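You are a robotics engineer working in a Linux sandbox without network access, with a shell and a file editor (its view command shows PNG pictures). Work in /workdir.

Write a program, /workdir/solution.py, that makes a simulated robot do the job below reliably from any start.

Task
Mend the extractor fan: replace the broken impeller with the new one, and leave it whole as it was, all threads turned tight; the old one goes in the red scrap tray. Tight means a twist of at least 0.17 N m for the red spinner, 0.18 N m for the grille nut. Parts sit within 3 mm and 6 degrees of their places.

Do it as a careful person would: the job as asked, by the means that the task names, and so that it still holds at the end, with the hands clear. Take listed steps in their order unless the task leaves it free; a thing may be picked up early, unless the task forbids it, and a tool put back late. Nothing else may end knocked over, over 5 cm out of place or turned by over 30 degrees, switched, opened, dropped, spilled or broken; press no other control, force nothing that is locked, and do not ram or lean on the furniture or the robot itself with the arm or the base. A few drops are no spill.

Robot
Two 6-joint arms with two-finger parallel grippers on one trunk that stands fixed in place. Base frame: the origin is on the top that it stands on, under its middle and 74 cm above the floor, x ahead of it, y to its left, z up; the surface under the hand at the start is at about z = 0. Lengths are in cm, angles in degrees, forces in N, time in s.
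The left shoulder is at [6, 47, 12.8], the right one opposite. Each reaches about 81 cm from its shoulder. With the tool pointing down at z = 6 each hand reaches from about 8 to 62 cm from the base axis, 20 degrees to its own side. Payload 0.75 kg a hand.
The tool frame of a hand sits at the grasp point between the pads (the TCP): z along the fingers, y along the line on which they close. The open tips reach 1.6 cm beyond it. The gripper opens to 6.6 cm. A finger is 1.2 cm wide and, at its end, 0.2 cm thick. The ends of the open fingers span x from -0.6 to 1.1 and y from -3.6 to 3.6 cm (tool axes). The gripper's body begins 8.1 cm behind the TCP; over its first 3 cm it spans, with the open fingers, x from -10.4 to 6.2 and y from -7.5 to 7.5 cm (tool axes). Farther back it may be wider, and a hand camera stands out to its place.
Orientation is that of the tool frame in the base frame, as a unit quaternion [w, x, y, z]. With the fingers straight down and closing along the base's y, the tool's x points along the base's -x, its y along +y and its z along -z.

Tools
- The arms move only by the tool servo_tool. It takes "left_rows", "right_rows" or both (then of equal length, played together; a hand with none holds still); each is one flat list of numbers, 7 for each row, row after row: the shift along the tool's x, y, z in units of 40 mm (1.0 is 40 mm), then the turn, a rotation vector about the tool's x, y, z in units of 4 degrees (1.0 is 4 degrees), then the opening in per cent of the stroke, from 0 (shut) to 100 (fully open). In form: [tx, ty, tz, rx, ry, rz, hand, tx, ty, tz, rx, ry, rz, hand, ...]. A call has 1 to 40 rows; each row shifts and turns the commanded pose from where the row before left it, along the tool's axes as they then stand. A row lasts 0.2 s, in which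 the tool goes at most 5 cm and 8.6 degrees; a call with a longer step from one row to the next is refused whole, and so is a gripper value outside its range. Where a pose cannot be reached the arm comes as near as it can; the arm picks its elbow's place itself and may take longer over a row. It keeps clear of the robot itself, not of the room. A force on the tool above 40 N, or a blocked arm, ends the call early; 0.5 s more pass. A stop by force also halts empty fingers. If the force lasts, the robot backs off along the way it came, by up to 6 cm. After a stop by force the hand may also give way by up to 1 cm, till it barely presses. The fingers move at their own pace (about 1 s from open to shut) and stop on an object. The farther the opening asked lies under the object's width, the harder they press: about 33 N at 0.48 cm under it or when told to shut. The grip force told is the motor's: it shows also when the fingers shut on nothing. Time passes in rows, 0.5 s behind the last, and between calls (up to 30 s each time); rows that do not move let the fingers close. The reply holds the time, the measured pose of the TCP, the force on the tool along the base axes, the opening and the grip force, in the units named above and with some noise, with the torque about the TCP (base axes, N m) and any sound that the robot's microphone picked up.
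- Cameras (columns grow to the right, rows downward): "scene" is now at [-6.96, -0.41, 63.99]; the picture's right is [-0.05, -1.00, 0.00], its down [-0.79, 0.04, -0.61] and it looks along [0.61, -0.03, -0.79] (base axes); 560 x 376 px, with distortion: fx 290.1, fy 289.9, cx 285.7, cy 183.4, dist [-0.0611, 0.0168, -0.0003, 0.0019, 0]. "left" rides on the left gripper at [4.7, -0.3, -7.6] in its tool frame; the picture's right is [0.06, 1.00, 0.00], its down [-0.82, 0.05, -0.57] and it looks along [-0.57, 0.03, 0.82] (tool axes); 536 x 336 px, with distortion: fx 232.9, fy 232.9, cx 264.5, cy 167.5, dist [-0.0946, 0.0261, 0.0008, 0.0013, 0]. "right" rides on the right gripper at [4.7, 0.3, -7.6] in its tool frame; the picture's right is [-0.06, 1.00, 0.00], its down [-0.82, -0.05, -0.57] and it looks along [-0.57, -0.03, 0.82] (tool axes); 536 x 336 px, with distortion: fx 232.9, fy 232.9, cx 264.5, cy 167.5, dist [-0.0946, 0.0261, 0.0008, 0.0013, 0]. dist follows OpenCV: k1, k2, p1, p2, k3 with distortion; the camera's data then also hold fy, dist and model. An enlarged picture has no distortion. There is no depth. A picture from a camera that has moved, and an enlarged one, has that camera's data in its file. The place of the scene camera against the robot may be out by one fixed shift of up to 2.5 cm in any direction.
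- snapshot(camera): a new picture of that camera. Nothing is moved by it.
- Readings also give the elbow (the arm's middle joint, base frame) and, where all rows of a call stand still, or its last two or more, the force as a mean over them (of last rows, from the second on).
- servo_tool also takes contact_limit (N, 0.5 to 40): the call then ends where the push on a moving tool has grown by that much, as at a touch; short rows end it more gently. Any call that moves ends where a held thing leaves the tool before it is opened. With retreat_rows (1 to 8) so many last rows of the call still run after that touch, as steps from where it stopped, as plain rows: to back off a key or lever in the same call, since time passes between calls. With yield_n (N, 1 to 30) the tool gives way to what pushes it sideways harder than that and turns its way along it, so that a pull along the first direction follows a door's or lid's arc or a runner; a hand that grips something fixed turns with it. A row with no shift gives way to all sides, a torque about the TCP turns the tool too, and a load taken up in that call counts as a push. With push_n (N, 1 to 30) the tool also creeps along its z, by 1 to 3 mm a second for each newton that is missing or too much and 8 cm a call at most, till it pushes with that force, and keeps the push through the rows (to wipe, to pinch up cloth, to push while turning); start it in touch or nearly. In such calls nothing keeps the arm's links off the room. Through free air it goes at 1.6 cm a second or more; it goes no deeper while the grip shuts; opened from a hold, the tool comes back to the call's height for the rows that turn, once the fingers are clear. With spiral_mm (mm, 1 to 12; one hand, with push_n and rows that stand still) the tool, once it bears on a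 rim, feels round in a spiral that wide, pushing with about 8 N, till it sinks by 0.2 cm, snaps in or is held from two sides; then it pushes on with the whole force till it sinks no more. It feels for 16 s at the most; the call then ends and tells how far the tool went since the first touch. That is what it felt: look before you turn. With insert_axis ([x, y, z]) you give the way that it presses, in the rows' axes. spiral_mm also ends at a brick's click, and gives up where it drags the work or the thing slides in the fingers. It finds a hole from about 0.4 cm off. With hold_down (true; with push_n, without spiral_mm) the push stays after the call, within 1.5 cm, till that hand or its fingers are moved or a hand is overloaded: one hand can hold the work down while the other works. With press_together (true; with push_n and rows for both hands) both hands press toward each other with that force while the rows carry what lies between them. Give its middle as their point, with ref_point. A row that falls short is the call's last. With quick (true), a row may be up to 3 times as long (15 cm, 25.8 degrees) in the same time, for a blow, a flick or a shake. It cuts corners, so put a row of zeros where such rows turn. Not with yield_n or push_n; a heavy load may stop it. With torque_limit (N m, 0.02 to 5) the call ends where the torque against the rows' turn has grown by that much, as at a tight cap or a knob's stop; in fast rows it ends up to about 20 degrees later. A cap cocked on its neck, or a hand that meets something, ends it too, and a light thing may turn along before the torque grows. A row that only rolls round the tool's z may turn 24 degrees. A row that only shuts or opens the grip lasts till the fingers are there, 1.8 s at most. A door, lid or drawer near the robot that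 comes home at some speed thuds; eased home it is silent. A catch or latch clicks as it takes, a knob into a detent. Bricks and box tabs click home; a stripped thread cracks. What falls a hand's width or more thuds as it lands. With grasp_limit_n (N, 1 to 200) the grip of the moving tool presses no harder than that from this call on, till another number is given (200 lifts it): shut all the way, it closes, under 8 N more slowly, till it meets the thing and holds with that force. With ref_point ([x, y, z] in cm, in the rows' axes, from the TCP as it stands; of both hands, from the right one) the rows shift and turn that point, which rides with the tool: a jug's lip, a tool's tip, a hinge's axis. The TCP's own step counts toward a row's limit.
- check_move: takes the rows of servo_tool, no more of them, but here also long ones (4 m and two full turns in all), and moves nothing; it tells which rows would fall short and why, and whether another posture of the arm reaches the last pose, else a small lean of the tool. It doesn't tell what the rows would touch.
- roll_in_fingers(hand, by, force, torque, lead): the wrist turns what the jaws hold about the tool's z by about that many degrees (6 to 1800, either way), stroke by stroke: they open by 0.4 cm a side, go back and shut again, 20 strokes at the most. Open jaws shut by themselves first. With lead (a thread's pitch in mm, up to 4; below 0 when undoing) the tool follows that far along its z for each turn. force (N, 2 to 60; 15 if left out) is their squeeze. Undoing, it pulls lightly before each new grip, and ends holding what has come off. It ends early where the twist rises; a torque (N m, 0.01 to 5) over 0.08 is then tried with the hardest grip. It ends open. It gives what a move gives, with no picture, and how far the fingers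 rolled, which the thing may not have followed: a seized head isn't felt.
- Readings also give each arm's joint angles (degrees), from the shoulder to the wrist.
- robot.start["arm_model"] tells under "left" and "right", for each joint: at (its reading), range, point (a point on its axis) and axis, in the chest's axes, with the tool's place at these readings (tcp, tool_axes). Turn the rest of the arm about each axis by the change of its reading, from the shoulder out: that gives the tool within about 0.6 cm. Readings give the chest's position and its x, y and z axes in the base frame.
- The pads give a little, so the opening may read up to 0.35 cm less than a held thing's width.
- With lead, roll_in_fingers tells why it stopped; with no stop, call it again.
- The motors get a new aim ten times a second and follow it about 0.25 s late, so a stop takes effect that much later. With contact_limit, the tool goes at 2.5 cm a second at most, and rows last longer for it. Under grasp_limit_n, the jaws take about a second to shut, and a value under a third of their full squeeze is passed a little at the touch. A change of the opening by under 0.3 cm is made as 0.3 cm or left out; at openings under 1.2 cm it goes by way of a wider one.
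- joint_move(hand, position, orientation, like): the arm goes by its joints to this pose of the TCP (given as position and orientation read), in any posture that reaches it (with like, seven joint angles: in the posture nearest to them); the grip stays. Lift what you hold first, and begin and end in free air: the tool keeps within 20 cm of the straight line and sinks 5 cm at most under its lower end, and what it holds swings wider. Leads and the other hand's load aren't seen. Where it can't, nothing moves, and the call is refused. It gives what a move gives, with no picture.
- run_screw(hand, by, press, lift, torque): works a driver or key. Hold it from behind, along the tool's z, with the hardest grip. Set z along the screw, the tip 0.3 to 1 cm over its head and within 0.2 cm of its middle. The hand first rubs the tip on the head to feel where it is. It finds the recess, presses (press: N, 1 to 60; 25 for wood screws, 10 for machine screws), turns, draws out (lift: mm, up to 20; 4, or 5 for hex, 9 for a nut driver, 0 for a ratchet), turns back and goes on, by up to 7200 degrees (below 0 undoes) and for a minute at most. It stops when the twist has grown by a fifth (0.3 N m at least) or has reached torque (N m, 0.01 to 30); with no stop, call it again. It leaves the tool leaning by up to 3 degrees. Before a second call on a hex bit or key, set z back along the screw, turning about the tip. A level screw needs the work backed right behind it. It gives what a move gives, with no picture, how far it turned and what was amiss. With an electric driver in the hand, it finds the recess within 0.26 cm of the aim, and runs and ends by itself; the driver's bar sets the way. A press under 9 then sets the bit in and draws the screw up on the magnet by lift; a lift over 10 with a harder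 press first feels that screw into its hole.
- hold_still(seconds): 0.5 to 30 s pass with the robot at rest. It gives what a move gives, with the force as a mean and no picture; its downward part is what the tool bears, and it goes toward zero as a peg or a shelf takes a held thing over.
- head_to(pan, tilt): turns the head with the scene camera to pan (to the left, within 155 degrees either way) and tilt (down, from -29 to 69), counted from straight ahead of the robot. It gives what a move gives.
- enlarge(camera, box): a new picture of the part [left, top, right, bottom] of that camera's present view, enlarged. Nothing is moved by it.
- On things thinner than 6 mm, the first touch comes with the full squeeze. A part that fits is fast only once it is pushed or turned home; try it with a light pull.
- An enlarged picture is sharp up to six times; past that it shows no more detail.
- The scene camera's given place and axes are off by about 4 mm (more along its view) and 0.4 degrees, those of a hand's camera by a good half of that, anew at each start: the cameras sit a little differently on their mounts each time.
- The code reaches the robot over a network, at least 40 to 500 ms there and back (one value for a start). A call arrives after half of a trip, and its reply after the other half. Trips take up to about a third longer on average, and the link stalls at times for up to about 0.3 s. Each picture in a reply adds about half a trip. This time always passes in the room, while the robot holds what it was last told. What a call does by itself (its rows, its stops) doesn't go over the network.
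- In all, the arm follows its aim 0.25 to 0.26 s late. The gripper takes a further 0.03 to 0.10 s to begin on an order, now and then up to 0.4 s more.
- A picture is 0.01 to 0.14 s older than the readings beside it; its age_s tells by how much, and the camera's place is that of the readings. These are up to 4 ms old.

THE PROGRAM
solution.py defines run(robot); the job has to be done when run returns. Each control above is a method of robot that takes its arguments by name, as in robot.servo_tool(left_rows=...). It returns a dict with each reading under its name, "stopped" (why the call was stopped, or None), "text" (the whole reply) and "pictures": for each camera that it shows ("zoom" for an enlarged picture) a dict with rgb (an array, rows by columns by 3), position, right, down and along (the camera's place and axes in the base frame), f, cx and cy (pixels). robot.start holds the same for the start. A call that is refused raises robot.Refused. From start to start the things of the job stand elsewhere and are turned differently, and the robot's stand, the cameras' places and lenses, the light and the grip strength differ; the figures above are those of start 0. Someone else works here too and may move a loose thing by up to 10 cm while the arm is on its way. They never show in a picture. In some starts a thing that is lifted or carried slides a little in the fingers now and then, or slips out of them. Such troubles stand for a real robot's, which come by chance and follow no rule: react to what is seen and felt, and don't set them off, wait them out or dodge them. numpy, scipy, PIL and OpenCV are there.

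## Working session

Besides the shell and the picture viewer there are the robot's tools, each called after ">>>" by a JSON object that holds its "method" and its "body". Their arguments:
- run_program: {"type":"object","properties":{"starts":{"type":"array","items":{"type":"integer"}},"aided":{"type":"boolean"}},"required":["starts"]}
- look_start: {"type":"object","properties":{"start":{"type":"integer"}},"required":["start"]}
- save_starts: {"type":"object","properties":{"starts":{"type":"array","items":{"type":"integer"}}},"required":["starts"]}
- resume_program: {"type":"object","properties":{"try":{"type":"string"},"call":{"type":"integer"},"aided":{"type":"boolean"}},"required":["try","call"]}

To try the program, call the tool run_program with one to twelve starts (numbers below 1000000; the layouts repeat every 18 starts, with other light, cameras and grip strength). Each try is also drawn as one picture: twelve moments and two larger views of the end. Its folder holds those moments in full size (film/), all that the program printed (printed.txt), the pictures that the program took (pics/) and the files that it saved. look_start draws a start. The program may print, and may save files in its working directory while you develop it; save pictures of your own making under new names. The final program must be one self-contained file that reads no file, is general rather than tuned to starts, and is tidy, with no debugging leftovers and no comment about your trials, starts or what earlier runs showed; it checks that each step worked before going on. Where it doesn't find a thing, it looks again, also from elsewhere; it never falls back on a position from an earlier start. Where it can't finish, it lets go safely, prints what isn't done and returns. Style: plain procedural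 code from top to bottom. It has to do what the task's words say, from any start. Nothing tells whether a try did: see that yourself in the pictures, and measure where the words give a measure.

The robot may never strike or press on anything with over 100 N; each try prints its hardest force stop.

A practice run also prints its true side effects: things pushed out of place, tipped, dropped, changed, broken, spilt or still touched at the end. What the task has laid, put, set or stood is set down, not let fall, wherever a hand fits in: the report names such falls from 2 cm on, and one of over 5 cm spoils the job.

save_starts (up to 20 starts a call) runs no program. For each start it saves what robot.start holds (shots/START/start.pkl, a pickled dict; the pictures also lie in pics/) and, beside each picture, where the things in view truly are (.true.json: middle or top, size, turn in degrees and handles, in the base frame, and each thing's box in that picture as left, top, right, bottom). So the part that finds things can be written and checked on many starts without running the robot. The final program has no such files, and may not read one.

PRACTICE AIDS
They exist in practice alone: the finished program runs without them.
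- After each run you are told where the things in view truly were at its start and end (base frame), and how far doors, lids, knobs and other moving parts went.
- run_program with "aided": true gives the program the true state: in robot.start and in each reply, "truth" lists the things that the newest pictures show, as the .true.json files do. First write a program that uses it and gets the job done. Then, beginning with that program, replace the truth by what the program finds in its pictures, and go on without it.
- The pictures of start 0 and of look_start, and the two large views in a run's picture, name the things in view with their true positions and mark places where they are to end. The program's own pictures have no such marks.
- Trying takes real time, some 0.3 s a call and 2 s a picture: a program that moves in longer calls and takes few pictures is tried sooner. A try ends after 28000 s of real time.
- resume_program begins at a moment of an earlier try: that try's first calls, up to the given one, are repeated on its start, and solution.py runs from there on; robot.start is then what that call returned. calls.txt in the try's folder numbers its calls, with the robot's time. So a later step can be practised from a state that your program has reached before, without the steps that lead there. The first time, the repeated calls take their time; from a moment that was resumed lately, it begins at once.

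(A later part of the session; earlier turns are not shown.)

```bash
cd /workdir && cat parts/c_vision.py parts/d_models.py
```

```text
# ---------------------------------------------------------------- pictures

def camera_pose(view, x):
    """The true pose of a picture's camera for the calibration x."""
    own = x[SLOT[view.camera]]
    if view.camera == 'scene':
        return frame(own[:3]) @ view.read @ frame(R=rot(own[3:]))
    return forward(view.camera, view.q + own[:6])[0] @ twist(own[6:]) @ S.arm[view.camera].mount


def read_pose(picture):
    axes = np.transpose([picture['right'], picture['down'], picture['along']])
    return frame(picture['position'], Rotation.from_matrix(axes).as_matrix())


def lens(hand):
    """The pose of a hand's camera in its tool frame."""
    return twist(S.x[SLOT[hand]][6:]) @ S.arm[hand].mount


def make_view(camera, picture):
    view = SimpleNamespace(camera=camera, rgb=picture['rgb'], dist=picture.get('dist'), read=read_pose(picture),
                           focal=np.array([picture['f'], picture.get('fy', picture['f'])]),
                           centre=np.array([picture['cx'], picture['cy']]),
                           hidden=np.zeros(picture['rgb'].shape[:2], bool), images={})
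    if camera != 'scene':
        arm = S.arm[camera]
        view.q, view.gap = inverse(camera, view.read @ inv(arm.mount), arm.q), gap(camera)
        if view.q is None:
            view.q = arm.q
        hide(view, inv(lens(camera)), finger_hulls(view.gap))
    view.pose = camera_pose(view, S.x)
    return view


def look(camera):
    return make_view(camera, S.robot.snapshot(camera=camera)['pictures'][camera])


def closer(view, point, radius):
    """An enlarged picture of what lies round a point of this view."""
    rows, columns = view.hidden.shape
    half = radius * view.focal[0] / max(apply(inv(view.pose), point)[2], 3)
    half = np.clip(half, rows / 12, rows / 2 - 1) * np.array([columns / rows, 1])
    middle = np.clip(project(view, point), half, [columns, rows] - half)
    box = [int(v) for v in np.r_[middle - half, middle + half]]
    return make_view(view.camera, S.robot.enlarge(camera=view.camera, box=box)['pictures']['zoom'])


def pixels(view, points):
    """Camera-frame points to pixels."""
    z = np.maximum(points[..., 2], 0.5)
    x, y = points[..., 0] / z, points[..., 1] / z
    if view.dist is not None:
        k1, k2, p1, p2, _ = view.dist
        r2 = np.minimum(x * x + y * y, 2.5)
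        s = 1 + k1 * r2 + k2 * r2 * r2
        x, y = x * s + 2 * p1 * x * y + p2 * (r2 + 2 * x * x), y * s + p1 * (r2 + 2 * y * y) + 2 * p2 * x * y
    return np.stack([x, y], -1) * view.focal + view.centre


def project(view, points):
    return pixels(view, apply(inv(view.pose), points))


def sample(image, uv, how=cv2.INTER_LINEAR):
    uv = np.asarray(uv, np.float32)
    return cv2.remap(image, uv[..., 0], uv[..., 1], how, borderMode=cv2.BORDER_REPLICATE)


def image_of(view, channel):
    """The picture in colour with its shadows lifted, or one colour's strength as darkness."""
    if channel not in view.images:
        rgb = cv2.GaussianBlur(view.rgb.astype(np.float32), (0, 0), 0.6 if view.dist is not None else 1.0)
        if channel == 'plain':
            image = 255 * ((rgb + 8) / 263) ** 0.7
        else:
            r, g, b = np.moveaxis(rgb / (rgb.sum(2, keepdims=True) + 30), 2, 0)
            strength = {'red': r - np.maximum(g, b), 'blue': b - r, 'tan': np.minimum(r, g + 0.05) - b}[channel]
            image = np.dstack([-300 * strength] * 3)
        view.images[channel] = np.ascontiguousarray(image, np.float32)
    return view.images[channel]


def finger_hulls(opening):
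    """Generous outlines of the two fingers in the tool frame."""
    y = opening / 2
    return [np.array([[-0.35, y - 0.1, 1.7], [0.9, y - 0.1, 1.7], [0.9, y + 0.4, 1.7], [-0.35, y + 0.4, 1.7],
                      [-1.4, y - 0.1, -4], [1.7, y - 0.1, -4], [2.1, y + 3.4, -4], [-1.4, y + 3.4, -4],
                      [0.9, y + 4.5, -3.3], [-1.8, y - 0.1, -7], [-1.8, y + 4.5, -7]]) * [1, side, 1]
            for side in (1, -1)]


def hide(view, M, hulls, margin=2):
    """Marks what these convex bodies cover; M takes them to the camera frame."""
    covered = np.zeros(view.hidden.shape, np.uint8)
    for hull in hulls:
        cv2.fillConvexPoly(covered, cv2.convexHull(np.round(pixels(view, apply(M, hull))).astype(np.int32)), 1)
    view.hidden = view.hidden | (cv2.dilate(covered, np.ones((2 * margin + 1,) * 2, np.uint8)) > 0)


def visible(view, uv):
    rows, columns = view.hidden.shape
    at = np.clip(np.round(uv).astype(int), 0, [columns - 1, rows - 1])
    return np.all((uv > 3) & (uv < [columns - 4, rows - 4]), -1) & ~view.hidden[at[..., 1], at[..., 0]]


# ---------------------------------------------------------------- fitting edge models
# A model is a function of the eye's place that gives rows of edge samples: the place, the edge's
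# direction, and the direction of its darker side, which is zero where either side may be darker.

def straight(a, b, dark=(0, 0, 0), step=0.25):
    a, b = np.array(a, float), np.array(b, float)
    count = max(1, int(np.linalg.norm(b - a) / step))
    places = a + np.outer((np.arange(count) + 0.5) / count, b - a)
    return np.hstack([places, np.tile(np.r_[unit(b - a), dark], (count, 1))])


def circle(radius, z, dark=0, count=60, first=0.0, last=360.0):
    """A level circle or arc; dark is -1 if its inside is the darker side."""
    angle = np.radians(first + (last - first) * (np.arange(count) + 0.5) / count)
    out = np.stack([np.cos(angle), np.sin(angle), 0 * angle], 1)
    return np.hstack([out * radius + [0, 0, z], np.cross([0, 0, 1], out), dark * out])


def edge_pixels(view, M, edges):
    uv = pixels(view, apply(M, edges[:, :3]))
    along = pixels(view, apply(M, edges[:, :3] + 0.02 * edges[:, 3:6])) - uv
    along /= np.linalg.norm(along, axis=1, keepdims=True) + 1e-9
    across = along[:, ::-1] * [-1, 1]
    dark = pixels(view, apply(M, edges[:, :3] + 0.02 * edges[:, 6:9])) - uv
    return uv, along, across * np.where((across * dark).sum(1) < 0, -1, 1)[:, None]


def find_edges(image, uv, along, across, either, span):
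    """Offset and strength of the best step near each sample."""
    offset = np.arange(-span - 1, span + 1.01, 0.5)
    track = uv[:, None] + offset[:, None] * across[:, None]
    profile = sum(sample(image, track + k * along[:, None], cv2.INTER_CUBIC) for k in (-1, 0, 1)) / 3
    fall, offset = profile[:, :-2] - profile[:, 2:], offset[1:-1]
    fall = np.where(either[:, None], np.sqrt(np.square(fall).mean(2)), fall.mean(2))
    peak = (fall[:, 1:-1] >= fall[:, :-2]) & (fall[:, 1:-1] >= fall[:, 2:])
    rated = (fall / (np.abs(fall) + 6) * np.exp(-0.5 * (offset / span) ** 2))[:, 1:-1]
    i, j = np.arange(len(uv)), np.argmax(np.where(peak, rated, -1e9), 1) + 1
    a, b, c = fall[i, j - 1], fall[i, j], fall[i, j + 1]
    return offset[j] + 0.25 * np.clip((a - c) / np.minimum(a - 2 * b + c, -1e-6), -1, 1), b * peak[i, j - 1]


def refine(view, kind, pose, spread, slack=0.3):
    """Fits a kind's edges to the picture, from a pose that is trusted to within spread
    (along and about its own axes) and whose edges lie within slack of the true ones."""
    image, prior = image_of(view, kind.channel), np.diag(1 / np.square(spread))
    M = first = inv(view.pose) @ pose
    scale = view.focal[0] / np.linalg.norm(apply(M, [0, 0, kind.height]))
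    fine = max(kind.blur, kind.rough * scale)
    for span in np.geomspace(max(4 * fine, slack * scale), 2.5 * fine, 5):
        edges = kind.edges(inv(M)[:3, 3])
        uv, along, across = edge_pixels(view, M, edges)
        seen = visible(view, uv)
        if seen.sum() < max(12, 0.15 * len(seen)):
            return SimpleNamespace(M=first, pose=pose, share=0.0, seen=0.0)
        edges, uv, along, across = edges[seen], uv[seen], along[seen], across[seen]
        offset, strength = find_edges(image, uv, along, across, ~edges[:, 6:].any(1), span)
        found = strength > kind.faint
        J = jacobian(lambda v: (pixels(view, apply(M @ twist(v), edges[:, :3])) * across).sum(1), 6)
        drift, weight = untwist(inv(M) @ first), found / fine ** 2
        for _ in range(5):
            information = J.T @ (J * weight[:, None])
            step = np.linalg.solve(information + prior, J.T @ (weight * offset) + prior @ drift)
            weight = found / (1 + ((offset - J @ step) / (span / 5)) ** 2) / fine ** 2
        M = M @ twist(step)
    good = found & (np.abs(offset - J @ step) < fine)
    return SimpleNamespace(M=M, pose=view.pose @ M, share=good.mean(), seen=seen.mean(), information=information,
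                           uv=uv, good=good)


def match(view, kind, pose, spread, slack):
    """The same from several beginnings: a thing may be turned by a part of its pattern, and a knob's rims lie close together."""
    ray = unit(apply(pose, kind.height * UP) - view.pose[:3, 3])
    along = unit(ray - pose[:3, 2] * (ray @ pose[:3, 2]))
    shifts = [0 * ray] + ([0.3 * ray, -0.3 * ray, 0.25 * along, -0.25 * along] if kind.travel else [])
    fits = [refine(view, kind, frame(shift) @ pose @ level(0, 0, 0, phase), spread, slack)
            for phase in kind.phases for shift in shifts]
    return max(fits, key=lambda fit: fit.share)


def scan(view, kind, middle, reach, yaws=(0,), keep=5):
    """Level poses within reach of middle at which a kind's edges show best, from a picture drawn as seen from above."""
    eye, top = view.pose[:3, 3], middle[2] + kind.height
    pitch = max(kind.grain, 0.7 * np.linalg.norm(eye - [middle[0], middle[1], top]) / view.focal[0])
    inner, border = int(reach / pitch) + 1, int((kind.radius + 0.8 * kind.height) / pitch) + 2
    cells = np.moveaxis(np.mgrid[-inner - border:inner + border + 1, -inner - border:inner + border + 1], 0, -1)
    uv = project(view, np.dstack([middle[:2] + pitch * cells, np.full(cells.shape[:2], top)]))
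    density = view.focal[0] * pitch / np.linalg.norm(eye - [middle[0], middle[1], top])
    flat = sample(cv2.GaussianBlur(image_of(view, 'red' if kind.colour == 'red' else 'plain'), (0, 0), max(0.6, 0.8 * density)), uv)
    slope = np.stack([cv2.Sobel(flat, -1, 0, 1), cv2.Sobel(flat, -1, 1, 0)], -1) / 8
    slope *= (visible(view, uv) / (np.sqrt(np.square(slope).sum(3).mean(2)) + kind.faint))[..., None, None]
    gx, gy = slope[..., 0], slope[..., 1]
    fields = [field.mean(2).astype(np.float32) for field in (gx, gy, gx * gx - gy * gy, 2 * gx * gy)]
    guesses = []
    for yaw in yaws:
        T = level(middle[0], middle[1], middle[2], yaw)
        edges = kind.edges(apply(inv(T), eye))
        sight = apply(T, edges[:, :3]) - eye
        at = np.round(((eye + sight * ((top - eye[2]) / sight[:, 2:]))[:, :2] - middle[:2]) / pitch).astype(int)
        dx, dy = (edges[:, 6:9] @ T[:3, :3].T)[:, :2].T
        tx, ty = (edges[:, 3:6] @ T[:3, :3].T)[:, :2].T * ~edges[:, 6:].any(1)
        votes = 0
        for field, weights in zip(fields, (-dx, -dy, ty * ty - tx * tx, -2 * tx * ty)):
            if weights.any():
                kernel = np.zeros((2 * border + 1,) * 2, np.float32)
                np.add.at(kernel, tuple(np.clip(at + border, 0, 2 * border).T), weights)
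                votes = votes + cv2.matchTemplate(field, kernel, cv2.TM_CCORR)
        votes = votes / len(edges)
        votes[np.linalg.norm(cells[border:-border, border:-border], axis=2) > inner] = -1
        peaks = np.argwhere(votes >= cv2.dilate(votes, np.ones((7, 7), np.uint8)))
        for cell in peaks[np.argsort(-votes[tuple(peaks.T)])[:keep]]:
            guesses.append((votes[tuple(cell)], frame(np.r_[pitch * (cell - inner), 0]) @ T))
    return [T for _, T in sorted(guesses, key=lambda guess: -guess[0])[:keep]]


def coloured(view, kind, pose):
    """Whether the thing's top has its kind's colour."""
    uv = project(view, apply(pose, kind.patch))
    uv = uv[visible(view, uv)]
    if kind.colour is None or len(uv) == 0:
        return kind.colour is None
    strength = {name: -np.median(sample(image_of(view, name)[..., 0], uv[None])) / 300 for name in COLOURS}
    if kind.colour == 'black':
        return strength['red'] < COLOURS['red'] and strength['blue'] < COLOURS['blue']
    return strength[kind.colour] > COLOURS[kind.colour]


def search(view, kind, middle, reach, yaws=(0,), spread=(1, 1, 0.2, 0.5, 0.5, 6), heights=(0,), keep=5):
    """The best fit of a kind that stands within reach of middle, or None."""
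    fits = [match(view, kind, guess, spread, 3 * kind.grain)
            for dz in heights for guess in scan(view, kind, np.add(middle, [0, 0, dz]), reach, yaws, keep)]
    fits = [fit for fit in fits if fit.share > kind.enough and coloured(view, kind, fit.pose)]
    return max(fits, key=lambda fit: fit.share ** 3 * fit.seen, default=None)


# ---------------------------------------------------------------- what the things look like

COLOURS = {'red': 0.13, 'blue': 0.1, 'tan': 0.08}       # from this strength on a thing has the colour


def box(length, width, x=0.0, y=0.0):
    return np.array([[x + a * length / 2, y + b * width / 2, 0] for a, b in ((1, 1), (-1, 1), (-1, -1), (1, -1))])


def disc(radius, x=0.0, y=0.0):
    return circle(radius, 0, count=24)[:, :3] + [x, y, 0]


def polygon_edges(corners, z, step):
    return [straight(a + z * UP, b + z * UP, step=step) for a, b in zip(corners, np.roll(corners, 1, 0))]


def square_edges(eye, half, top, bottom, dark, spared=0.0):
    """A square box's outline: its upper edge, or its lower one where the side shows."""
    edges, end = [], half - 0.3
    for side in (1, -1):
        z = top if side * eye[0] < half else bottom
        edges.append(straight([half * side, -end, z], [half * side, end, z], [side * dark, 0, 0]))
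        z = top if side * eye[1] < half else bottom
        edges += [straight([a, half * side, z], [b, half * side, z], [0, side * dark, 0])
                  for a, b in ((-end, -spared), (spared, end))]
    return edges


def slot_edges(eye, z):
    edges = []
    for x in 0.9356 * np.arange(-6, 7):
        away = 1 if eye[0] < x else -1
        edges += [straight([x - 0.155 * away, 2 * side, z], [x - 0.155 * away, 5 * side, z], [away, 0, 0], 0.5)
                  for side in (1, -1)]
    return edges


def closed_edges(eye):
    return np.vstack(square_edges(eye, 7.5, 9.6, 6.8, 1, 2.5) + slot_edges(eye, 9.59))


def flange_edges(eye):
    return np.vstack(square_edges(eye, 7.5, 7.2, 6.8, 1, 1.0))


def open_edges(eye):
    return np.vstack([flange_edges(eye), circle(4.65, 7.2, -1, 140)])


def grille_edges(eye):
    return np.vstack(square_edges(eye, 7.5, 2.4, 0, 1) + slot_edges(eye, 2.39))


def filter_edges(eye):
    ribs = [straight(np.r_[along * 1.8 + aside, 0.5], np.r_[along * 4.6 + aside, 0.5], step=0.3)
            for along in np.array([[1, 0], [-1, 0], [0, 1], [0, -1]]) for aside in np.outer([0.175, -0.175], along[::-1])]
    return np.vstack([circle(5.48, 0.5, count=80), circle(4.8, 0.5)] + ribs + polygon_edges(box(2.6, 1.3), 1.87, 0.1))


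def fluted(radius, flutes, z, first, last):
    """An arc of a knob's wavy rim."""
    angle = np.radians(np.arange(first, last, 4.0))
    here, there = [(radius - 0.032 * (1 - np.cos(flutes * a))) * np.array([np.cos(a), np.sin(a), 0 * a])
                   for a in (angle, angle + 1e-3)]
    return np.hstack([here.T + z * UP, ((there - here) / np.linalg.norm(there - here, axis=0)).T, 0 * here.T])


def nut_edges(eye):
    facing = heading(eye)
    return np.vstack([fluted(1.315, 12, 1.34, facing + 80, facing + 280), fluted(1.315, 12, 0.32, facing - 75, facing + 75),
                      circle(0.3, 1.43, count=12)])


def spinner_edges(eye):
    facing = heading(eye)
    return np.vstack([fluted(1.22, 10, 1.27, facing + 80, facing + 280), fluted(1.22, 10, 0.08, facing - 75, facing + 75),
                      circle(1.035, 1.53, count=24)])


def stud_edges(eye):
    return np.vstack([circle(0.195, 1.2, count=40), circle(0.29, 1.1, count=12, first=heading(eye) + 100, last=heading(eye) + 260)])


def hub_edges(eye):
    return np.vstack([circle(1.58, 2.6), circle(0.44, 2.6, -1, 30)])


def board_edges(eye):
    return np.vstack(polygon_edges(box(28, 72), 0.75, 0.8))


def tray_edges(eye):
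    return np.vstack(square_edges(eye, 6.3, 2.2, 0.6, -1))


def finger_edges(opening):
    edges = []
    for side in (1, -1):
        y = side * opening / 2
        edges += [straight([0, y, TIP], [0.6, y, TIP], [0, side, 0], 0.05),
                  straight([-0.229, y, 1.2], [-0.513, y, -0.5], [1, 0, 0], 0.1),
                  straight([0.846, y + 0.294 * side, 1.3], [1.108, y + 0.954 * side, -0.1], [-1, 0, 0], 0.1)]
    return np.vstack(edges)


def kind_of(edges, outline, height, **more):
    """A kind of thing, with its origin under its middle.

    To see it: the channel that shows its edges, its colour and where it has it (patch), the grain of a search,
    the turns that look alike (phases), how far its edges may be off (rough in cm, blur in pixels), how faint they may be,
    and the share of them that is enough where it is expected, or sure where it is not.
    To handle it: the TCP's height in a grip, the width that is gripped, whether that may be at any heading (round),
    and how far above its resting place on the fan it meets its stud, shaft or ring (entry).
    To screw it: how far it rises on its thread (travel), the push on it, and the step of its tightening (notch).
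    """
    traits = dict(channel='plain', colour=None, patch=np.zeros((1, 3)), grain=0.15, phases=(0,), rough=0.02, blur=0.8,
                  faint=4.0, enough=0.7, sure=0.75, round=False, travel=0.0, radius=np.linalg.norm(outline, axis=1).max())
    return SimpleNamespace(edges=edges, outline=outline, height=height, **{**traits, **more})


CLOSED_FAN = kind_of(closed_edges, box(15, 15), 9.6)
FILTERED_FAN = kind_of(flange_edges, box(15, 15), 7.2, enough=0.6)
OPEN_FAN = kind_of(open_edges, box(15, 15), 7.2, enough=0.6)
STUD = kind_of(stud_edges, disc(0.3), 1.2, grain=0.02, rough=0.012)
BOARD = kind_of(board_edges, box(28, 72), 0.75, grain=0.35, rough=0.3, enough=0.5)
TRAY = kind_of(tray_edges, box(13, 13), 2.2, channel='red', colour='red', patch=disc(5), grain=0.25, rough=0.25,
               enough=0.6, sure=0.6, grip=2.2)
GRILLE = kind_of(grille_edges, box(15, 15), 2.4, enough=0.6, sure=0.87, grip=4.2, width=1.72, entry=1.6)
FILTER = kind_of(filter_edges, disc(5.5), 0.5, colour='black', patch=disc(3), phases=(0, 90), rough=0.06, blur=1.2,
                 faint=2.0, enough=0.55, sure=0.68, grip=2.3, width=1.29, entry=0.5)
NUT = kind_of(nut_edges, disc(1.3), 1.4, colour='black', patch=disc(0.7) + 1.4 * UP, grain=0.1, phases=(0, 7.5, 15, 22.5),
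              rough=0.03, faint=2.0, enough=0.62, sure=0.78, round=True, grip=1.8, width=2.4, entry=0.6,
              travel=0.6, push=0.0, notch=6.0)
SPINNER = kind_of(spinner_edges, disc(1.2), 1.5, colour='red', patch=disc(0.6) + 1.5 * UP, grain=0.1, phases=(0, 9, 18, 27),
                  rough=0.03, enough=0.62, sure=0.68, round=True, grip=1.9, width=2.2, entry=0.85,
                  travel=0.3, push=12.0, notch=3.0)
OLD_IMPELLER, NEW_IMPELLER = [kind_of(hub_edges, disc(4.4), 2.6, colour=colour, patch=disc(1) + 2.6 * UP, grain=0.1,
                                      rough=0.04, blur=1.2, enough=0.65, sure=0.68, round=True, grip=3.1, width=3.08, entry=3.75)
                              for colour in ('tan', 'blue')]
```

```bash
cd /workdir && cat parts/e_calib.py parts/f_map.py
```

```text
# ---------------------------------------------------------------- the fan as the reference for arms and cameras

def fan(x=None):
    """The fan's pose: its origin lies on the table under its middle, its studs along y."""
    px, py, yaw = (S.x if x is None else x)[SLOT['fan']]
    return level(px, py, 0, yaw)


def setup_calibration():
    """Joint offsets and camera mount of each arm, the scene camera's shift and turn, the fan's place."""
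    arm = [2.0, 1.0, 1.0, 3.0, 3.0, 3.0, 0.3, 0.3, 0.4, 0.25, 0.25, 0.25]
    S.x = np.zeros(33)
    S.P = np.diag(np.square(arm + arm + [1.3, 1.3, 1.3, 0.4, 0.4, 0.4] + [50, 50, 90]))


def absorb(residual, noise):
    """Iterated Kalman update; residual(x) is zero for a calibration that explains a measurement."""
    x = S.x
    for _ in range(3):
        H = jacobian(lambda v: residual(x + v), len(x))
        gain = S.P @ H.T @ np.linalg.inv(H @ S.P @ H.T + noise)
        x = S.x - gain @ (residual(x) + H @ (S.x - x))
    S.x, S.P = x, S.P - gain @ H @ S.P
    S.P = (S.P + S.P.T) / 2


def absorb_fan(view, fit, moved=True):
    """The fan stands loose, so its place is taken as new unless nothing has come near it."""
    if moved:
        S.x[SLOT['fan']] += np.r_[miss(fit.pose, fan())[:2], wrap(yaw_of(fit.pose) - yaw_of(fan()))]
        S.P[SLOT['fan'], SLOT['fan']] += np.diag(np.square([1.0, 1.0, 8.0]))
    noise = np.linalg.inv(fit.information * 2 + 1e-3 * np.eye(6))
    lever = jacobian(lambda v: untwist(inv(fit.M) @ twist(v) @ fit.M), 6)
    noise += lever @ np.diag(np.square([0.04] * 3 + [0.08] * 3)) @ lever.T
    absorb(lambda x: untwist(inv(fit.M) @ inv(camera_pose(view, x)) @ fan(x)), noise)
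    view.pose = camera_pose(view, S.x)


def absorb_fingers(hand, views):
    """The open fingers, seen against changing backgrounds, tell how the camera sits on the hand."""
    view = SimpleNamespace(**{**vars(views[-1]), 'pose': lens(hand), 'images': {}})
    view.rgb = np.percentile([v.rgb for v in views], 75, axis=0)
    view.hidden = np.zeros_like(view.hidden)
    fingers = kind_of(lambda eye: finger_edges(view.gap), box(1, 1), TIP)
    fit = refine(view, fingers, np.eye(4), [1, 1, 1, 0.01, 0.01, 0.01], 0.6)
    fit = refine(view, fingers, fit.pose, [1, 1, 1, 0.01, 0.01, 0.01], 0.2)
    if fit.share < 0.6:
        raise Trouble('the %s camera does not show its fingers' % hand)
    tips, mount = [0.3, 0, TIP], S.arm[hand].mount
    absorb(lambda x: apply(inv(twist(x[SLOT[hand]][6:]) @ mount), tips) - apply(fit.M, tips), 0.03 ** 2 * np.eye(3))


def fan_kind():
    return CLOSED_FAN if S.grille.seated else FILTERED_FAN if S.filter.seated else OPEN_FAN


def note_fan(fit):
    S.x[SLOT['fan']] = *apply(fit.pose, fan_kind().height * UP)[:2], yaw_of(fit.pose)


def fit_fan(view, reach, turn, spread=(1, 1, 0.3, 0.6, 0.6, 6), heights=(0,)):
    return search(view, fan_kind(), fan()[:3, 3], reach, yaw_of(fan()) + np.arange(-turn, turn + 1, 3), spread, heights)


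def seek_fan(view):
    """Looks for the fan in a picture that shows all of it: where it was, or else round about."""
    near = fit_fan(view, 2, 12)
    if near and near.share > 0.87:
        return near
    fits = [fit for fit in (near, fit_fan(view, 12, 87 if S.grille.seated else 42)) if fit]
    return max(fits, key=lambda fit: fit.share, default=None)


def track_fan(view, pivot):
    """Follows the fan in a close picture, where one slot looks like the next: it may only have turned about pivot."""
    kind, best, rating = fan_kind(), None, 0
    for turn in range(-10, 11, 2):
        fit = refine(view, kind, level(*pivot, turn) @ frame(-pivot) @ fan(), (1, 1, 0.3, 0.6, 0.6, 6))
        if fit.share > kind.enough and fit.share - abs(turn) / 400 > rating:
            best, rating = fit, fit.share - abs(turn) / 400
    if best:
        note_fan(best)
    return best


def outward(hand, point):
    """The level direction from the shoulder to a point."""
    return unit((point - S.arm[hand].points[1]) * [1, 1, 0])


def viewpoint(hand, target, turn, distance, lean=0.0):
    """A tool pose from which the hand's camera sees target beyond the finger tips; None if out of reach."""
    away = outward(hand, target)
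    for more in range(0, 46, 3):
        R = rot((lean + more) * np.cross(away, UP)) @ down(target, heading(away) + turn * SIDE[hand])[:3, :3]
        T = frame(target - R @ (lens(hand)[:3, 3] + distance * np.array([-0.31, 0, 0.95])), R)
        from_base = np.linalg.norm((apply(T, np.vstack(BODY)) - S.arm[hand].points[1])[:, :2], axis=1).min()
        if from_base > 11 and posture(hand, T) is not None:
            return T
    return None


def calibrate(hand):
    """Looks at the closed fan from several sides."""
    views = []
    for turn, distance, lean in ((0, 23, 0), (50, 20, 12), (110, 19, -5), (60, 18, -8), (-10, 18, 14), (-60, 20, 0),
                                 (20, 24, 20), (-30, 22, -5), (80, 22, 5)):
        T = viewpoint(hand, apply(fan(), [0, 0, 9.6]), turn, distance, lean)
        if T is None or len(views) == 6:
            continue
        move(hand, T, opening=STROKE)
        view = look(hand)
        fit = fit_fan(view, 3 if views else 7, 9, (3, 3, 3, 6, 6, 6), (0, -1.5, 1.5))
        if fit and fit.share > 0.8:
            absorb_fan(view, fit, moved=len(views) > 2 and np.linalg.norm(miss(fit.pose, fan())[:2]) > 1.5)
            views.append(view)
    if len(views) < 4:
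        raise Trouble('the %s camera does not find the fan' % hand)
    absorb_fingers(hand, views)


def survey(kind, z, yaws, spread=(1, 1, 0.3, 0.5, 0.5, 6)):
    """Looks for a kind of thing all over the table, turning the head if need be."""
    for pan, tilt in ((None, None), (0, 58), (30, 55), (-30, 55), (0, 45), (0, 69)):
        if pan is not None:
            note(S.robot.head_to(pan=pan, tilt=tilt))
        view = look('scene')
        eye, sight = view.pose[:3, 3], view.pose[:3, 2]
        middle = eye + sight * (z - eye[2]) / sight[2]
        fit = search(view, kind, middle, 42, yaws, spread, keep=8)
        if fit:
            return view, fit
    raise Trouble('the head camera does not find one of the things')


def surveyed(kind, z, yaws):
    pose = survey(kind, z, yaws, (1, 1, 0.1, 0.3, 0.3, 6))[1].pose
    return level(*pose[:2, 3], z, yaw_of(pose))


# ---------------------------------------------------------------- where there is room

CELL, CORNER = 0.25, np.array([-20.0, -60.0])           # the height map's grid
BOARD_TOP, TRAY_FLOOR = 0.7, 1.1
CLEAR = 13.5                                            # what travels stays above this height
BODY = [np.mgrid[x0:x1:9j, -y:y:11j, z:z:1j].reshape(3, -1).T           # a hand's rail, motor and camera
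        for x0, x1, y, z in ((-3, 3, 7.5, -8), (-10.4, -3, 2.3, -8), (3, 6.2, 2.3, -6.8))]


def place(thing):
    return raised(fan() @ thing.seat, thing.rise) if thing.seated else thing.pose


def cells(points):
    return np.clip(np.round((points[..., :2] - CORNER) / CELL).astype(np.int32), 0, [359, 479])


def besides(thing):
    return [other for other in S.parts + [S.tray] if other is not thing]


def height_map(things, reserved=False):
    """How high the furniture, the fan and these things stand; with reserved, also where they are to be put."""
    here, housing = np.eye(4), frame(fan()[:3, 3]) if reserved else fan()
    blocks = [(S.board, BOARD.outline, BOARD_TOP), (S.board, box(9, 6.5, -6.2, 15.2), 1.5),         # the board's two rails
              (S.board, box(60, 30, 14, 52), 9), (S.board, box(60, 30, 14, -52), 9),                # beyond its ends
              (here, box(12, 120, -15), 1), (here, disc(5.2), 3), (here, disc(3), 70),              # table's edge, the pole
              (housing, box(15, 15), 9.6 if S.grille.seated else 7.7)]
    blocks += [(S.board, box(20, 72, 25 + behind), 3 + 2 * behind) for behind in range(13)]         # the leaning leaflet
    blocks += [(here, disc(10.5, *S.arm[hand].points[1][:2]), 25) for hand in HANDS]
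    blocks += [(housing, disc(1.3 if S.grille.seated else 0.4, 0, y), 11) for y in (6.4, -6.4)]
    for thing in things:
        pose = thing.spot if reserved and thing.seated else None if thing.seated or thing.held else thing.pose
        blocks += [] if pose is None else [(pose, thing.kind.outline, pose[2, 3] + thing.kind.grip)]
    heights = np.zeros((360, 480), np.float32)
    for T, outline, height in sorted(blocks, key=lambda block: block[2]):
        cv2.fillConvexPoly(heights, cells(apply(T, outline))[:, ::-1].copy(), float(height))
    if not S.filter.seated and not reserved:
        cv2.fillConvexPoly(heights, cells(apply(fan(), disc(4.65)))[:, ::-1].copy(), 3.0)
    return heights


def ground(thing, point):
    """The height at which a thing would rest at this point."""
    in_tray = thing is not S.tray and np.abs(apply(inv(S.tray.pose), point)[:2]).max() < 6
    return TRAY_FLOOR if in_tray else height_map([])[tuple(cells(point))]


def body_points(opening):
    """The underside of a hand, in its tool frame."""
    fingers = [[x, side * (opening / 2 + 0.2 + 0.47 * up), TIP - up]
               for side in (1, -1) for up in np.arange(0.5, 8, 0.7) for x in (-0.2 - 0.18 * up, 0.7 + 0.18 * up)]
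    return np.vstack([fingers] + BODY)


def opening_for(thing):
    return thing.kind.width + 1.4


def easy_yaw(hand, pose):
    return heading(outward(hand, pose[:3, 3])) + 30 * SIDE[hand]


def tool_for(hand, thing, pose, grasp=None, least=-0.3):
    """The tool's pose for the thing at pose, turned so that the hand has the most room; None if there is none."""
    heights = cv2.dilate(height_map(besides(thing)), np.ones((5, 5), np.uint8))
    body = body_points(opening_for(thing))
    easy = easy_yaw(hand, pose)
    options = [level(*pose[:3, 3], easy + turn) for turn in range(-165, 166, 15)] if thing.kind.round else [pose]
    best, rating = None, -np.inf
    for option in options:
        T = option @ (down(thing.kind.grip * UP, 0) if grasp is None else inv(grasp))
        points = apply(T, body)
        room = (points[:, 2] - heights[tuple(cells(points).T)]).min()
        value = min(room, 1.0) - abs(wrap(yaw_of(T) - easy)) / 400
        if room > least and value > rating and all(posture(hand, raised(T, dz)) is not None for dz in (-1, 3.5)):
            best, rating = T, value
    return best


def free_spots(thing, hands):
    """Level places, clear of all else, where these hands can set the thing down and take it up again; the best first."""
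    heights = height_map(besides(thing), reserved=True)
    whole, core = [cv2.fillConvexPoly(np.zeros((81, 81), np.uint8), np.int32(outline[:, :2] / CELL + 40.5), 1)
                   for outline in (thing.kind.outline, thing.kind.outline * min(1, 0.3 + 1.5 / thing.kind.radius))]
    top = cv2.dilate(heights, whole)
    even = np.uint8((top == cv2.erode(heights, core)) & (top < BOARD_TOP + 0.1))
    room = CELL * cv2.distanceTransform(even, cv2.DIST_L2, 5)
    xy = CORNER + CELL * np.moveaxis(np.indices(heights.shape), 0, -1)
    from_fan = np.linalg.norm(xy - fan()[:2, 3], axis=2)
    cost = from_fan + 6 * np.maximum(0, 17 - from_fan) - 6 * np.minimum(room, 3)
    cost += 25 * (heights > 0) * (thing.kind.colour == 'black')             # black hardly shows on the board
    for hand in hands:
        distance = np.linalg.norm(xy - S.arm[hand].points[1][:2], axis=2)
        cost[(distance < 17) | (distance > 56.5) | ((xy[..., 0] < 13) & (xy[..., 1] * SIDE[hand] < 0))] = np.inf
    cost[(room < 0.9) | (np.linalg.norm(xy, axis=2) < 15)] = np.inf
    for _ in range(60):
        cell = np.unravel_index(np.argmin(cost), cost.shape)
        if np.isinf(cost[cell]):
            break
        poses = [level(*xy[cell], heights[cell], yaw) for yaw in (0, -90 * SIDE[S.main])]
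        yield from [pose for pose in poses if all(tool_for(hand, thing, pose, least=0) is not None for hand in hands)][:1]
        cost[np.linalg.norm(xy - xy[cell], axis=2) < 1.5] = np.inf
    raise Trouble('there is no room for the %s' % thing.name)


def free_spot(thing, hands):
    return next(free_spots(thing, hands))


def within_reach(hand, T):
    """T, leaned about the TCP as far as the arm needs it."""
    axis = np.cross(outward(hand, T[:3, 3]), UP)
    leaned = (frame(T[:3, 3], rot(lean * axis) @ T[:3, :3]) for lean in range(0, 60, 2))
    return next((L for L in leaned if stretch(hand, L) < REACH - 0.3), T)


def aloft(hand, T):
    """T at the height at which the hand, and what it holds, clears all things."""
    held = S.arm[hand].held
    return within_reach(hand, raised(T, max(0, CLEAR + (held.kind.grip if held else TIP) - T[2, 3])))


def travel(hand, goal, opening=None):
    move(hand, aloft(hand, tool(hand)), aloft(hand, goal), within_reach(hand, goal), opening=opening)


def rest(hand):
    goal = down((22, 32 * SIDE[hand], 22), 0)
    if np.abs(miss(goal, tool(hand))).max() > 3:
        travel(hand, goal)
```

```bash
cd /workdir && cat parts/g_handle.py
```

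```text
# ---------------------------------------------------------------- finding things

def solid(thing):
    return np.vstack([thing.kind.outline, thing.kind.outline + thing.kind.height * UP])


def view_past(camera):
    """A picture in which the other hand, and what the hands hold, are marked as hidden."""
    view = look(camera)
    for hand in HANDS:
        M, held = inv(view.pose) @ tool(hand), S.arm[hand].held
        hulls = [] if hand == camera else finger_hulls(gap(hand)) + [np.vstack(BODY)]
        hulls += [apply(held.grasp, solid(held))] if held else []
        hide(view, M, [hull for hull in hulls if apply(M, hull)[:, 2].min() > 2])
    return view


def overlook(hand, target, distance):
    """Pictures of a place from one side after another."""
    for turn, more in ((30, 0), (110, 3), (-50, 3), (30, 10)):
        T = viewpoint(hand, target, turn, distance + more)
        if T is not None:
            travel(hand, T, None if S.arm[hand].held else STROKE)
            yield view_past(hand)


def find_fan(hand):
    """Measures the fan from above, and gives that picture.  If it is gone, the head looks for it."""
    for _ in range(2):
        for view in overlook(hand, apply(fan(), [0, 0, 9]), 21):
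            fit = seek_fan(view)
            if fit:
                note_fan(fit)
                return view
        clear_view()
        half = 87 if S.grille.seated else 42
        note_fan(survey(fan_kind(), 0, yaw_of(fan()) + np.arange(-half, half + 1, 3))[1])
    raise Trouble('the fan is not to be found')


def see_fan(hand):
    """Measures the fan from where the hand is.  None if it is not where it was."""
    return track_fan(view_past(hand), tool(hand)[:3, 3])


def fan_from_head():
    """Where the head sees the fan, which it can do while a wide thing blocks the hand's view."""
    fit = seek_fan(closer(look('scene'), apply(fan(), [0, 0, 7]), 19))
    return fit and fit.pose


def clear_view():
    for hand in HANDS:
        travel(hand, down((24, 46 * SIDE[hand], 30), 0))


def spy(view, thing, reach, middle=None, close=False):
    """Looks in a picture for a loose thing, and notes its place.  Only a close picture tells its height."""
    kind, pose = thing.kind, thing.pose
    for other in S.parts:
        if other is not thing and other.kind is kind:
            hide(view, inv(view.pose) @ place(other), [solid(other)])
    yaws = [0] if kind.round else yaw_of(pose) + (np.arange(-9, 10, 3) if reach < 3 else np.arange(-90, 90, 3))
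    fit = search(view, kind, pose[:3, 3] if middle is None else middle, reach, yaws, (1, 1, 0.2, 1, 1, 6))
    if fit is None:
        return False
    found, ray = fit.pose[:3, 3], apply(fit.pose, kind.height * UP) - view.pose[:3, 3]
    z = found[2] if close else ground(thing, found)
    if abs(z - found[2]) > 2:
        return False
    thing.pose = level(*(found + ray * (z - found[2]) / ray[2]), yaw_of(fit.pose))
    return True


def find(hand, thing):
    """Looks for a loose thing where it was, then round about, then all over the table."""
    for view in overlook(hand, apply(thing.pose, thing.kind.height * UP), 23):
        if spy(view, thing, 2.5) or spy(view, thing, 14):
            return
    clear_view()
    tiles = [np.array([x, y, 0.3]) for x in (2, 20, 38) for y in (-28, 0, 28)]
    for middle in sorted(tiles, key=lambda tile: np.linalg.norm(tile - thing.pose[:3, 3])):
        note(S.robot.head_to(pan=float(heading(middle + [30, 0, 0])), tilt=66))
        if spy(closer(look('scene'), middle, 14), thing, 17, middle):
            return
    raise Trouble('the %s is not to be found' % thing.name)


def sight(hand, thing):
    """Measures a thing from close by, before it is gripped."""
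    if thing.seated:
        return see_fan(hand) is not None
    view = look(hand)
    if thing.kind.round:
        view = closer(view, apply(thing.pose, thing.kind.height * UP), 3)
    return spy(view, thing, 1.5, close=True)


def check_hold(hand):
    """Measures how the held thing sits in the fingers.  False if it has slid out of sight or far askew."""
    thing = S.arm[hand].held
    kind = thing.kind
    view = look(hand)
    if kind.round:
        view = closer(view, apply(tool(hand) @ thing.grasp, kind.height * UP * 0.7), 0.9 * kind.width)
    view.pose = lens(hand)
    tilt = 0.5 if kind.round else 3.0
    fits = [match(view, kind, thing.grasp, (0.5, 0.5, 0.15, tilt, tilt, 4), slack) for slack in (0.15, 0.4)]
    fit = max(fits, key=lambda fit: fit.share)
    if fit.share > kind.enough:
        thing.grasp = fit.pose
    return fit.share > kind.enough and tilt_of(fit.pose) < 8


def see_stud(hand, thing):
    """The pose of a knob's seat, measured past the held knob; None if the fan is not where it was.
    The grille has play on its studs, so a nut's stud is measured by itself."""
    view = view_past(hand)
    if track_fan(view, apply(fan(), thing.seat[:3, 3])) is None:
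        return None
    seat = fan() @ thing.seat
    if thing.kind is NUT:
        stud = closer(view, apply(seat, 1.2 * UP), 1.5)
    return seat


# ---------------------------------------------------------------- taking and putting

def shut(hand, thing):
    stay(hand, 0, 5)
    return abs(gap(hand) - thing.kind.width) < 0.4


def lose(hand):
    """Notes that the held thing has fallen: back onto its seat, or onto what lies under the hand."""
    thing, S.arm[hand].held = S.arm[hand].held, None
    T = tool(hand) @ thing.grasp
    thing.held, thing.rise = False, thing.kind.travel
    thing.pose = level(*T[:2, 3], min(BOARD_TOP, ground(thing, T[:3, 3])), yaw_of(T))
    thing.seated = np.linalg.norm((T - fan() @ thing.seat)[:2, 3]) < 1
    raise Dropped('the %s has slipped out of the fingers' % thing.name)


def release(hand, thing):
    """Takes the load off, opens, and rises clear of the thing."""
    arm = S.arm[hand]
    arm.aim, arm.held, thing.held = arm.q.copy(), None, False
    stay(hand)
    stay(hand, opening_for(thing), 4)
    move(hand, within_reach(hand, raised(tool(hand), 3.0)), step=0.6)


def reach_round(hand, thing):
    """Brings the open fingers round a thing.  False if it was not where it had been seen."""
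    if not thing.seated:
        find(hand, thing)
    elif thing is S.filter:
        if not measure_filter(hand):
            return False
    else:
        find_fan(hand)
    if thing.seated and abs(wrap(yaw_of(place(thing)) - easy_yaw(hand, fan()))) > 90:
        thing.seat = thing.seat @ level(0, 0, 0, 180)           # all parts look the same after half a turn
    goal = tool_for(hand, thing, place(thing))
    if goal is None:
        return False
    travel(hand, raised(goal, 3.0), opening_for(thing))
    if not sight(hand, thing):
        return False
    goal = down(apply(place(thing), thing.kind.grip * UP), yaw_of(goal if thing.kind.round else place(thing)))
    settle(hand, raised(goal, 2.2), 0.12, 0.3, 4)
    if sink(hand, goal) > 0.45:
        move(hand, raised(goal, 3.0), step=0.6)
        return False
    settle(hand, goal, 0.08, 0.15, 4)
    return True


def measure_filter(hand):
    """Notes how the filter is turned in the fan."""
    view = find_fan(hand)
    fit = search(view, FILTER, place(S.filter)[:3, 3], 0.4, yaw_of(place(S.filter)) + np.arange(-90, 90, 3))
    if fit:
        S.filter.seat = level(*S.filter.seat[:3, 3], yaw_of(inv(fan()) @ fit.pose))
    return fit is not None


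def take(hand, thing):
    """Grips a thing and draws it straight up, off whatever it sits on."""
    if not reach_round(hand, thing):
        return False
    if not (unscrew(hand, thing) if thing.seated and thing.kind.travel else shut(hand, thing)):
        release(hand, thing)
        return False
    T, pose = tool(hand), place(thing)
    thing.grasp = inv(T) @ (level(*pose[:3, 3], yaw_of(T)) if thing.kind.round else pose)
    thing.grasp[1, 3] = 0
    height = 1.5 + thing.seated * (3.5 if thing is S.grille else thing.kind.entry)
    S.arm[hand].held, thing.held, thing.seated, thing.pose = thing, True, False, pose
    move(hand, within_reach(hand, raised(T, height)), step=0.35)
    return True


def set_down(hand, thing, pose):
    """Sets the held thing down on a level place.  False if something was in the way."""
    goal = tool_for(hand, thing, pose, thing.grasp)
    if goal is None:
        return False
    travel(hand, raised(goal, 2.5))
    check_hold(hand)
    goal = level(*pose[:3, 3], yaw_of(goal @ thing.grasp)) @ inv(thing.grasp)
    move(hand, within_reach(hand, raised(goal, 2.1)), step=0.6)
    if sink(hand, raised(goal, -1.4)) > 2.6:
        return False
    T = tool(hand) @ thing.grasp
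    thing.pose = level(*T[:3, 3], yaw_of(T))
    release(hand, thing)
    return True


def park(hand, thing, hands=None):
    """Sets the held thing down on the first free place that takes it."""
    return any(set_down(hand, thing, pose) for pose in free_spots(thing, hands or [hand]))


def over_seat(hand, thing):
    """Takes the held thing to above its seat, and gives that seat's pose; None if it cannot be trusted."""
    wide = thing.kind.radius > 2
    if np.linalg.norm((tool(hand) - fan() @ thing.seat)[:2, 3]) > 3:
        move(hand, aloft(hand, tool(hand)))
        seen = fan_from_head() if wide else None
        if seen is not None and np.abs(miss(seen, fan()) / [1.5, 1.5, 9, 9, 9, 8]).max() > 1:
            return None
    goal = tool_for(hand, thing, raised(fan() @ thing.seat, thing.kind.travel), thing.grasp)
    if goal is None:
        return None
    goal = raised(goal, 11.6 - thing.seat[2, 3]) if wide else raised(goal, 3) @ frame((-1.3, 0, 0))
    if np.linalg.norm((tool(hand) - goal)[:2, 3]) > 3:
        travel(hand, goal)
    elif not wide:
        move(hand, within_reach(hand, goal))
    return fan() @ thing.seat if wide else see_stud(hand, thing)


def mount(hand, thing):
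    """Lowers the held thing onto its stud, shaft or ring.  False if it would not go on."""
    kind = thing.kind
    for shift in ((0, 0), (0, 0), (0.14, 0), (-0.14, 0), (0, 0.14), (0, -0.14)):
        seat = over_seat(hand, thing)
        if seat is None or not check_hold(hand):
            return False
        if kind.round:
            seat = level(*seat[:3, 3], yaw_of(tool(hand) @ thing.grasp))
        goal = frame(shift + (kind.travel,)) @ seat @ inv(thing.grasp)
        move(hand, within_reach(hand, raised(goal, kind.entry + 1.6)), step=0.8)
        hover(hand, raised(goal, kind.entry + 0.25))
        if sink(hand, raised(goal, -0.2)) < 0.48:
            thing.seated, thing.tight, thing.rise = True, False, kind.travel
            release(hand, thing)
            return True
        move(hand, within_reach(hand, raised(goal, kind.entry + 1.5)), step=0.4)
    return False


def carry(thing, target, put):
    """Takes a thing and has put(hand) leave it at the pose that target() gives.
    Where no hand can do that alone, the thing goes by way of a place between the arms."""
    for _ in range(8):
        takers, putters = [[hand for hand in (S.main, S.helper) if tool_for(hand, thing, pose) is not None] or [S.main]
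                           for pose in (place(thing), target())]
        hand = next((hand for hand in takers if hand in putters), takers[0])
        rest(OTHER[hand])
        if hand in putters and put is mount and thing.kind.radius > 2:
            find_fan(hand)
        try:
            if not take(hand, thing):
                continue
            if hand in putters and put(hand, thing):
                return hand
            park(hand, thing, [hand] if hand in putters else HANDS)
        except Dropped:
            continue
    raise Trouble('the %s could not be brought to its place' % thing.name)
```

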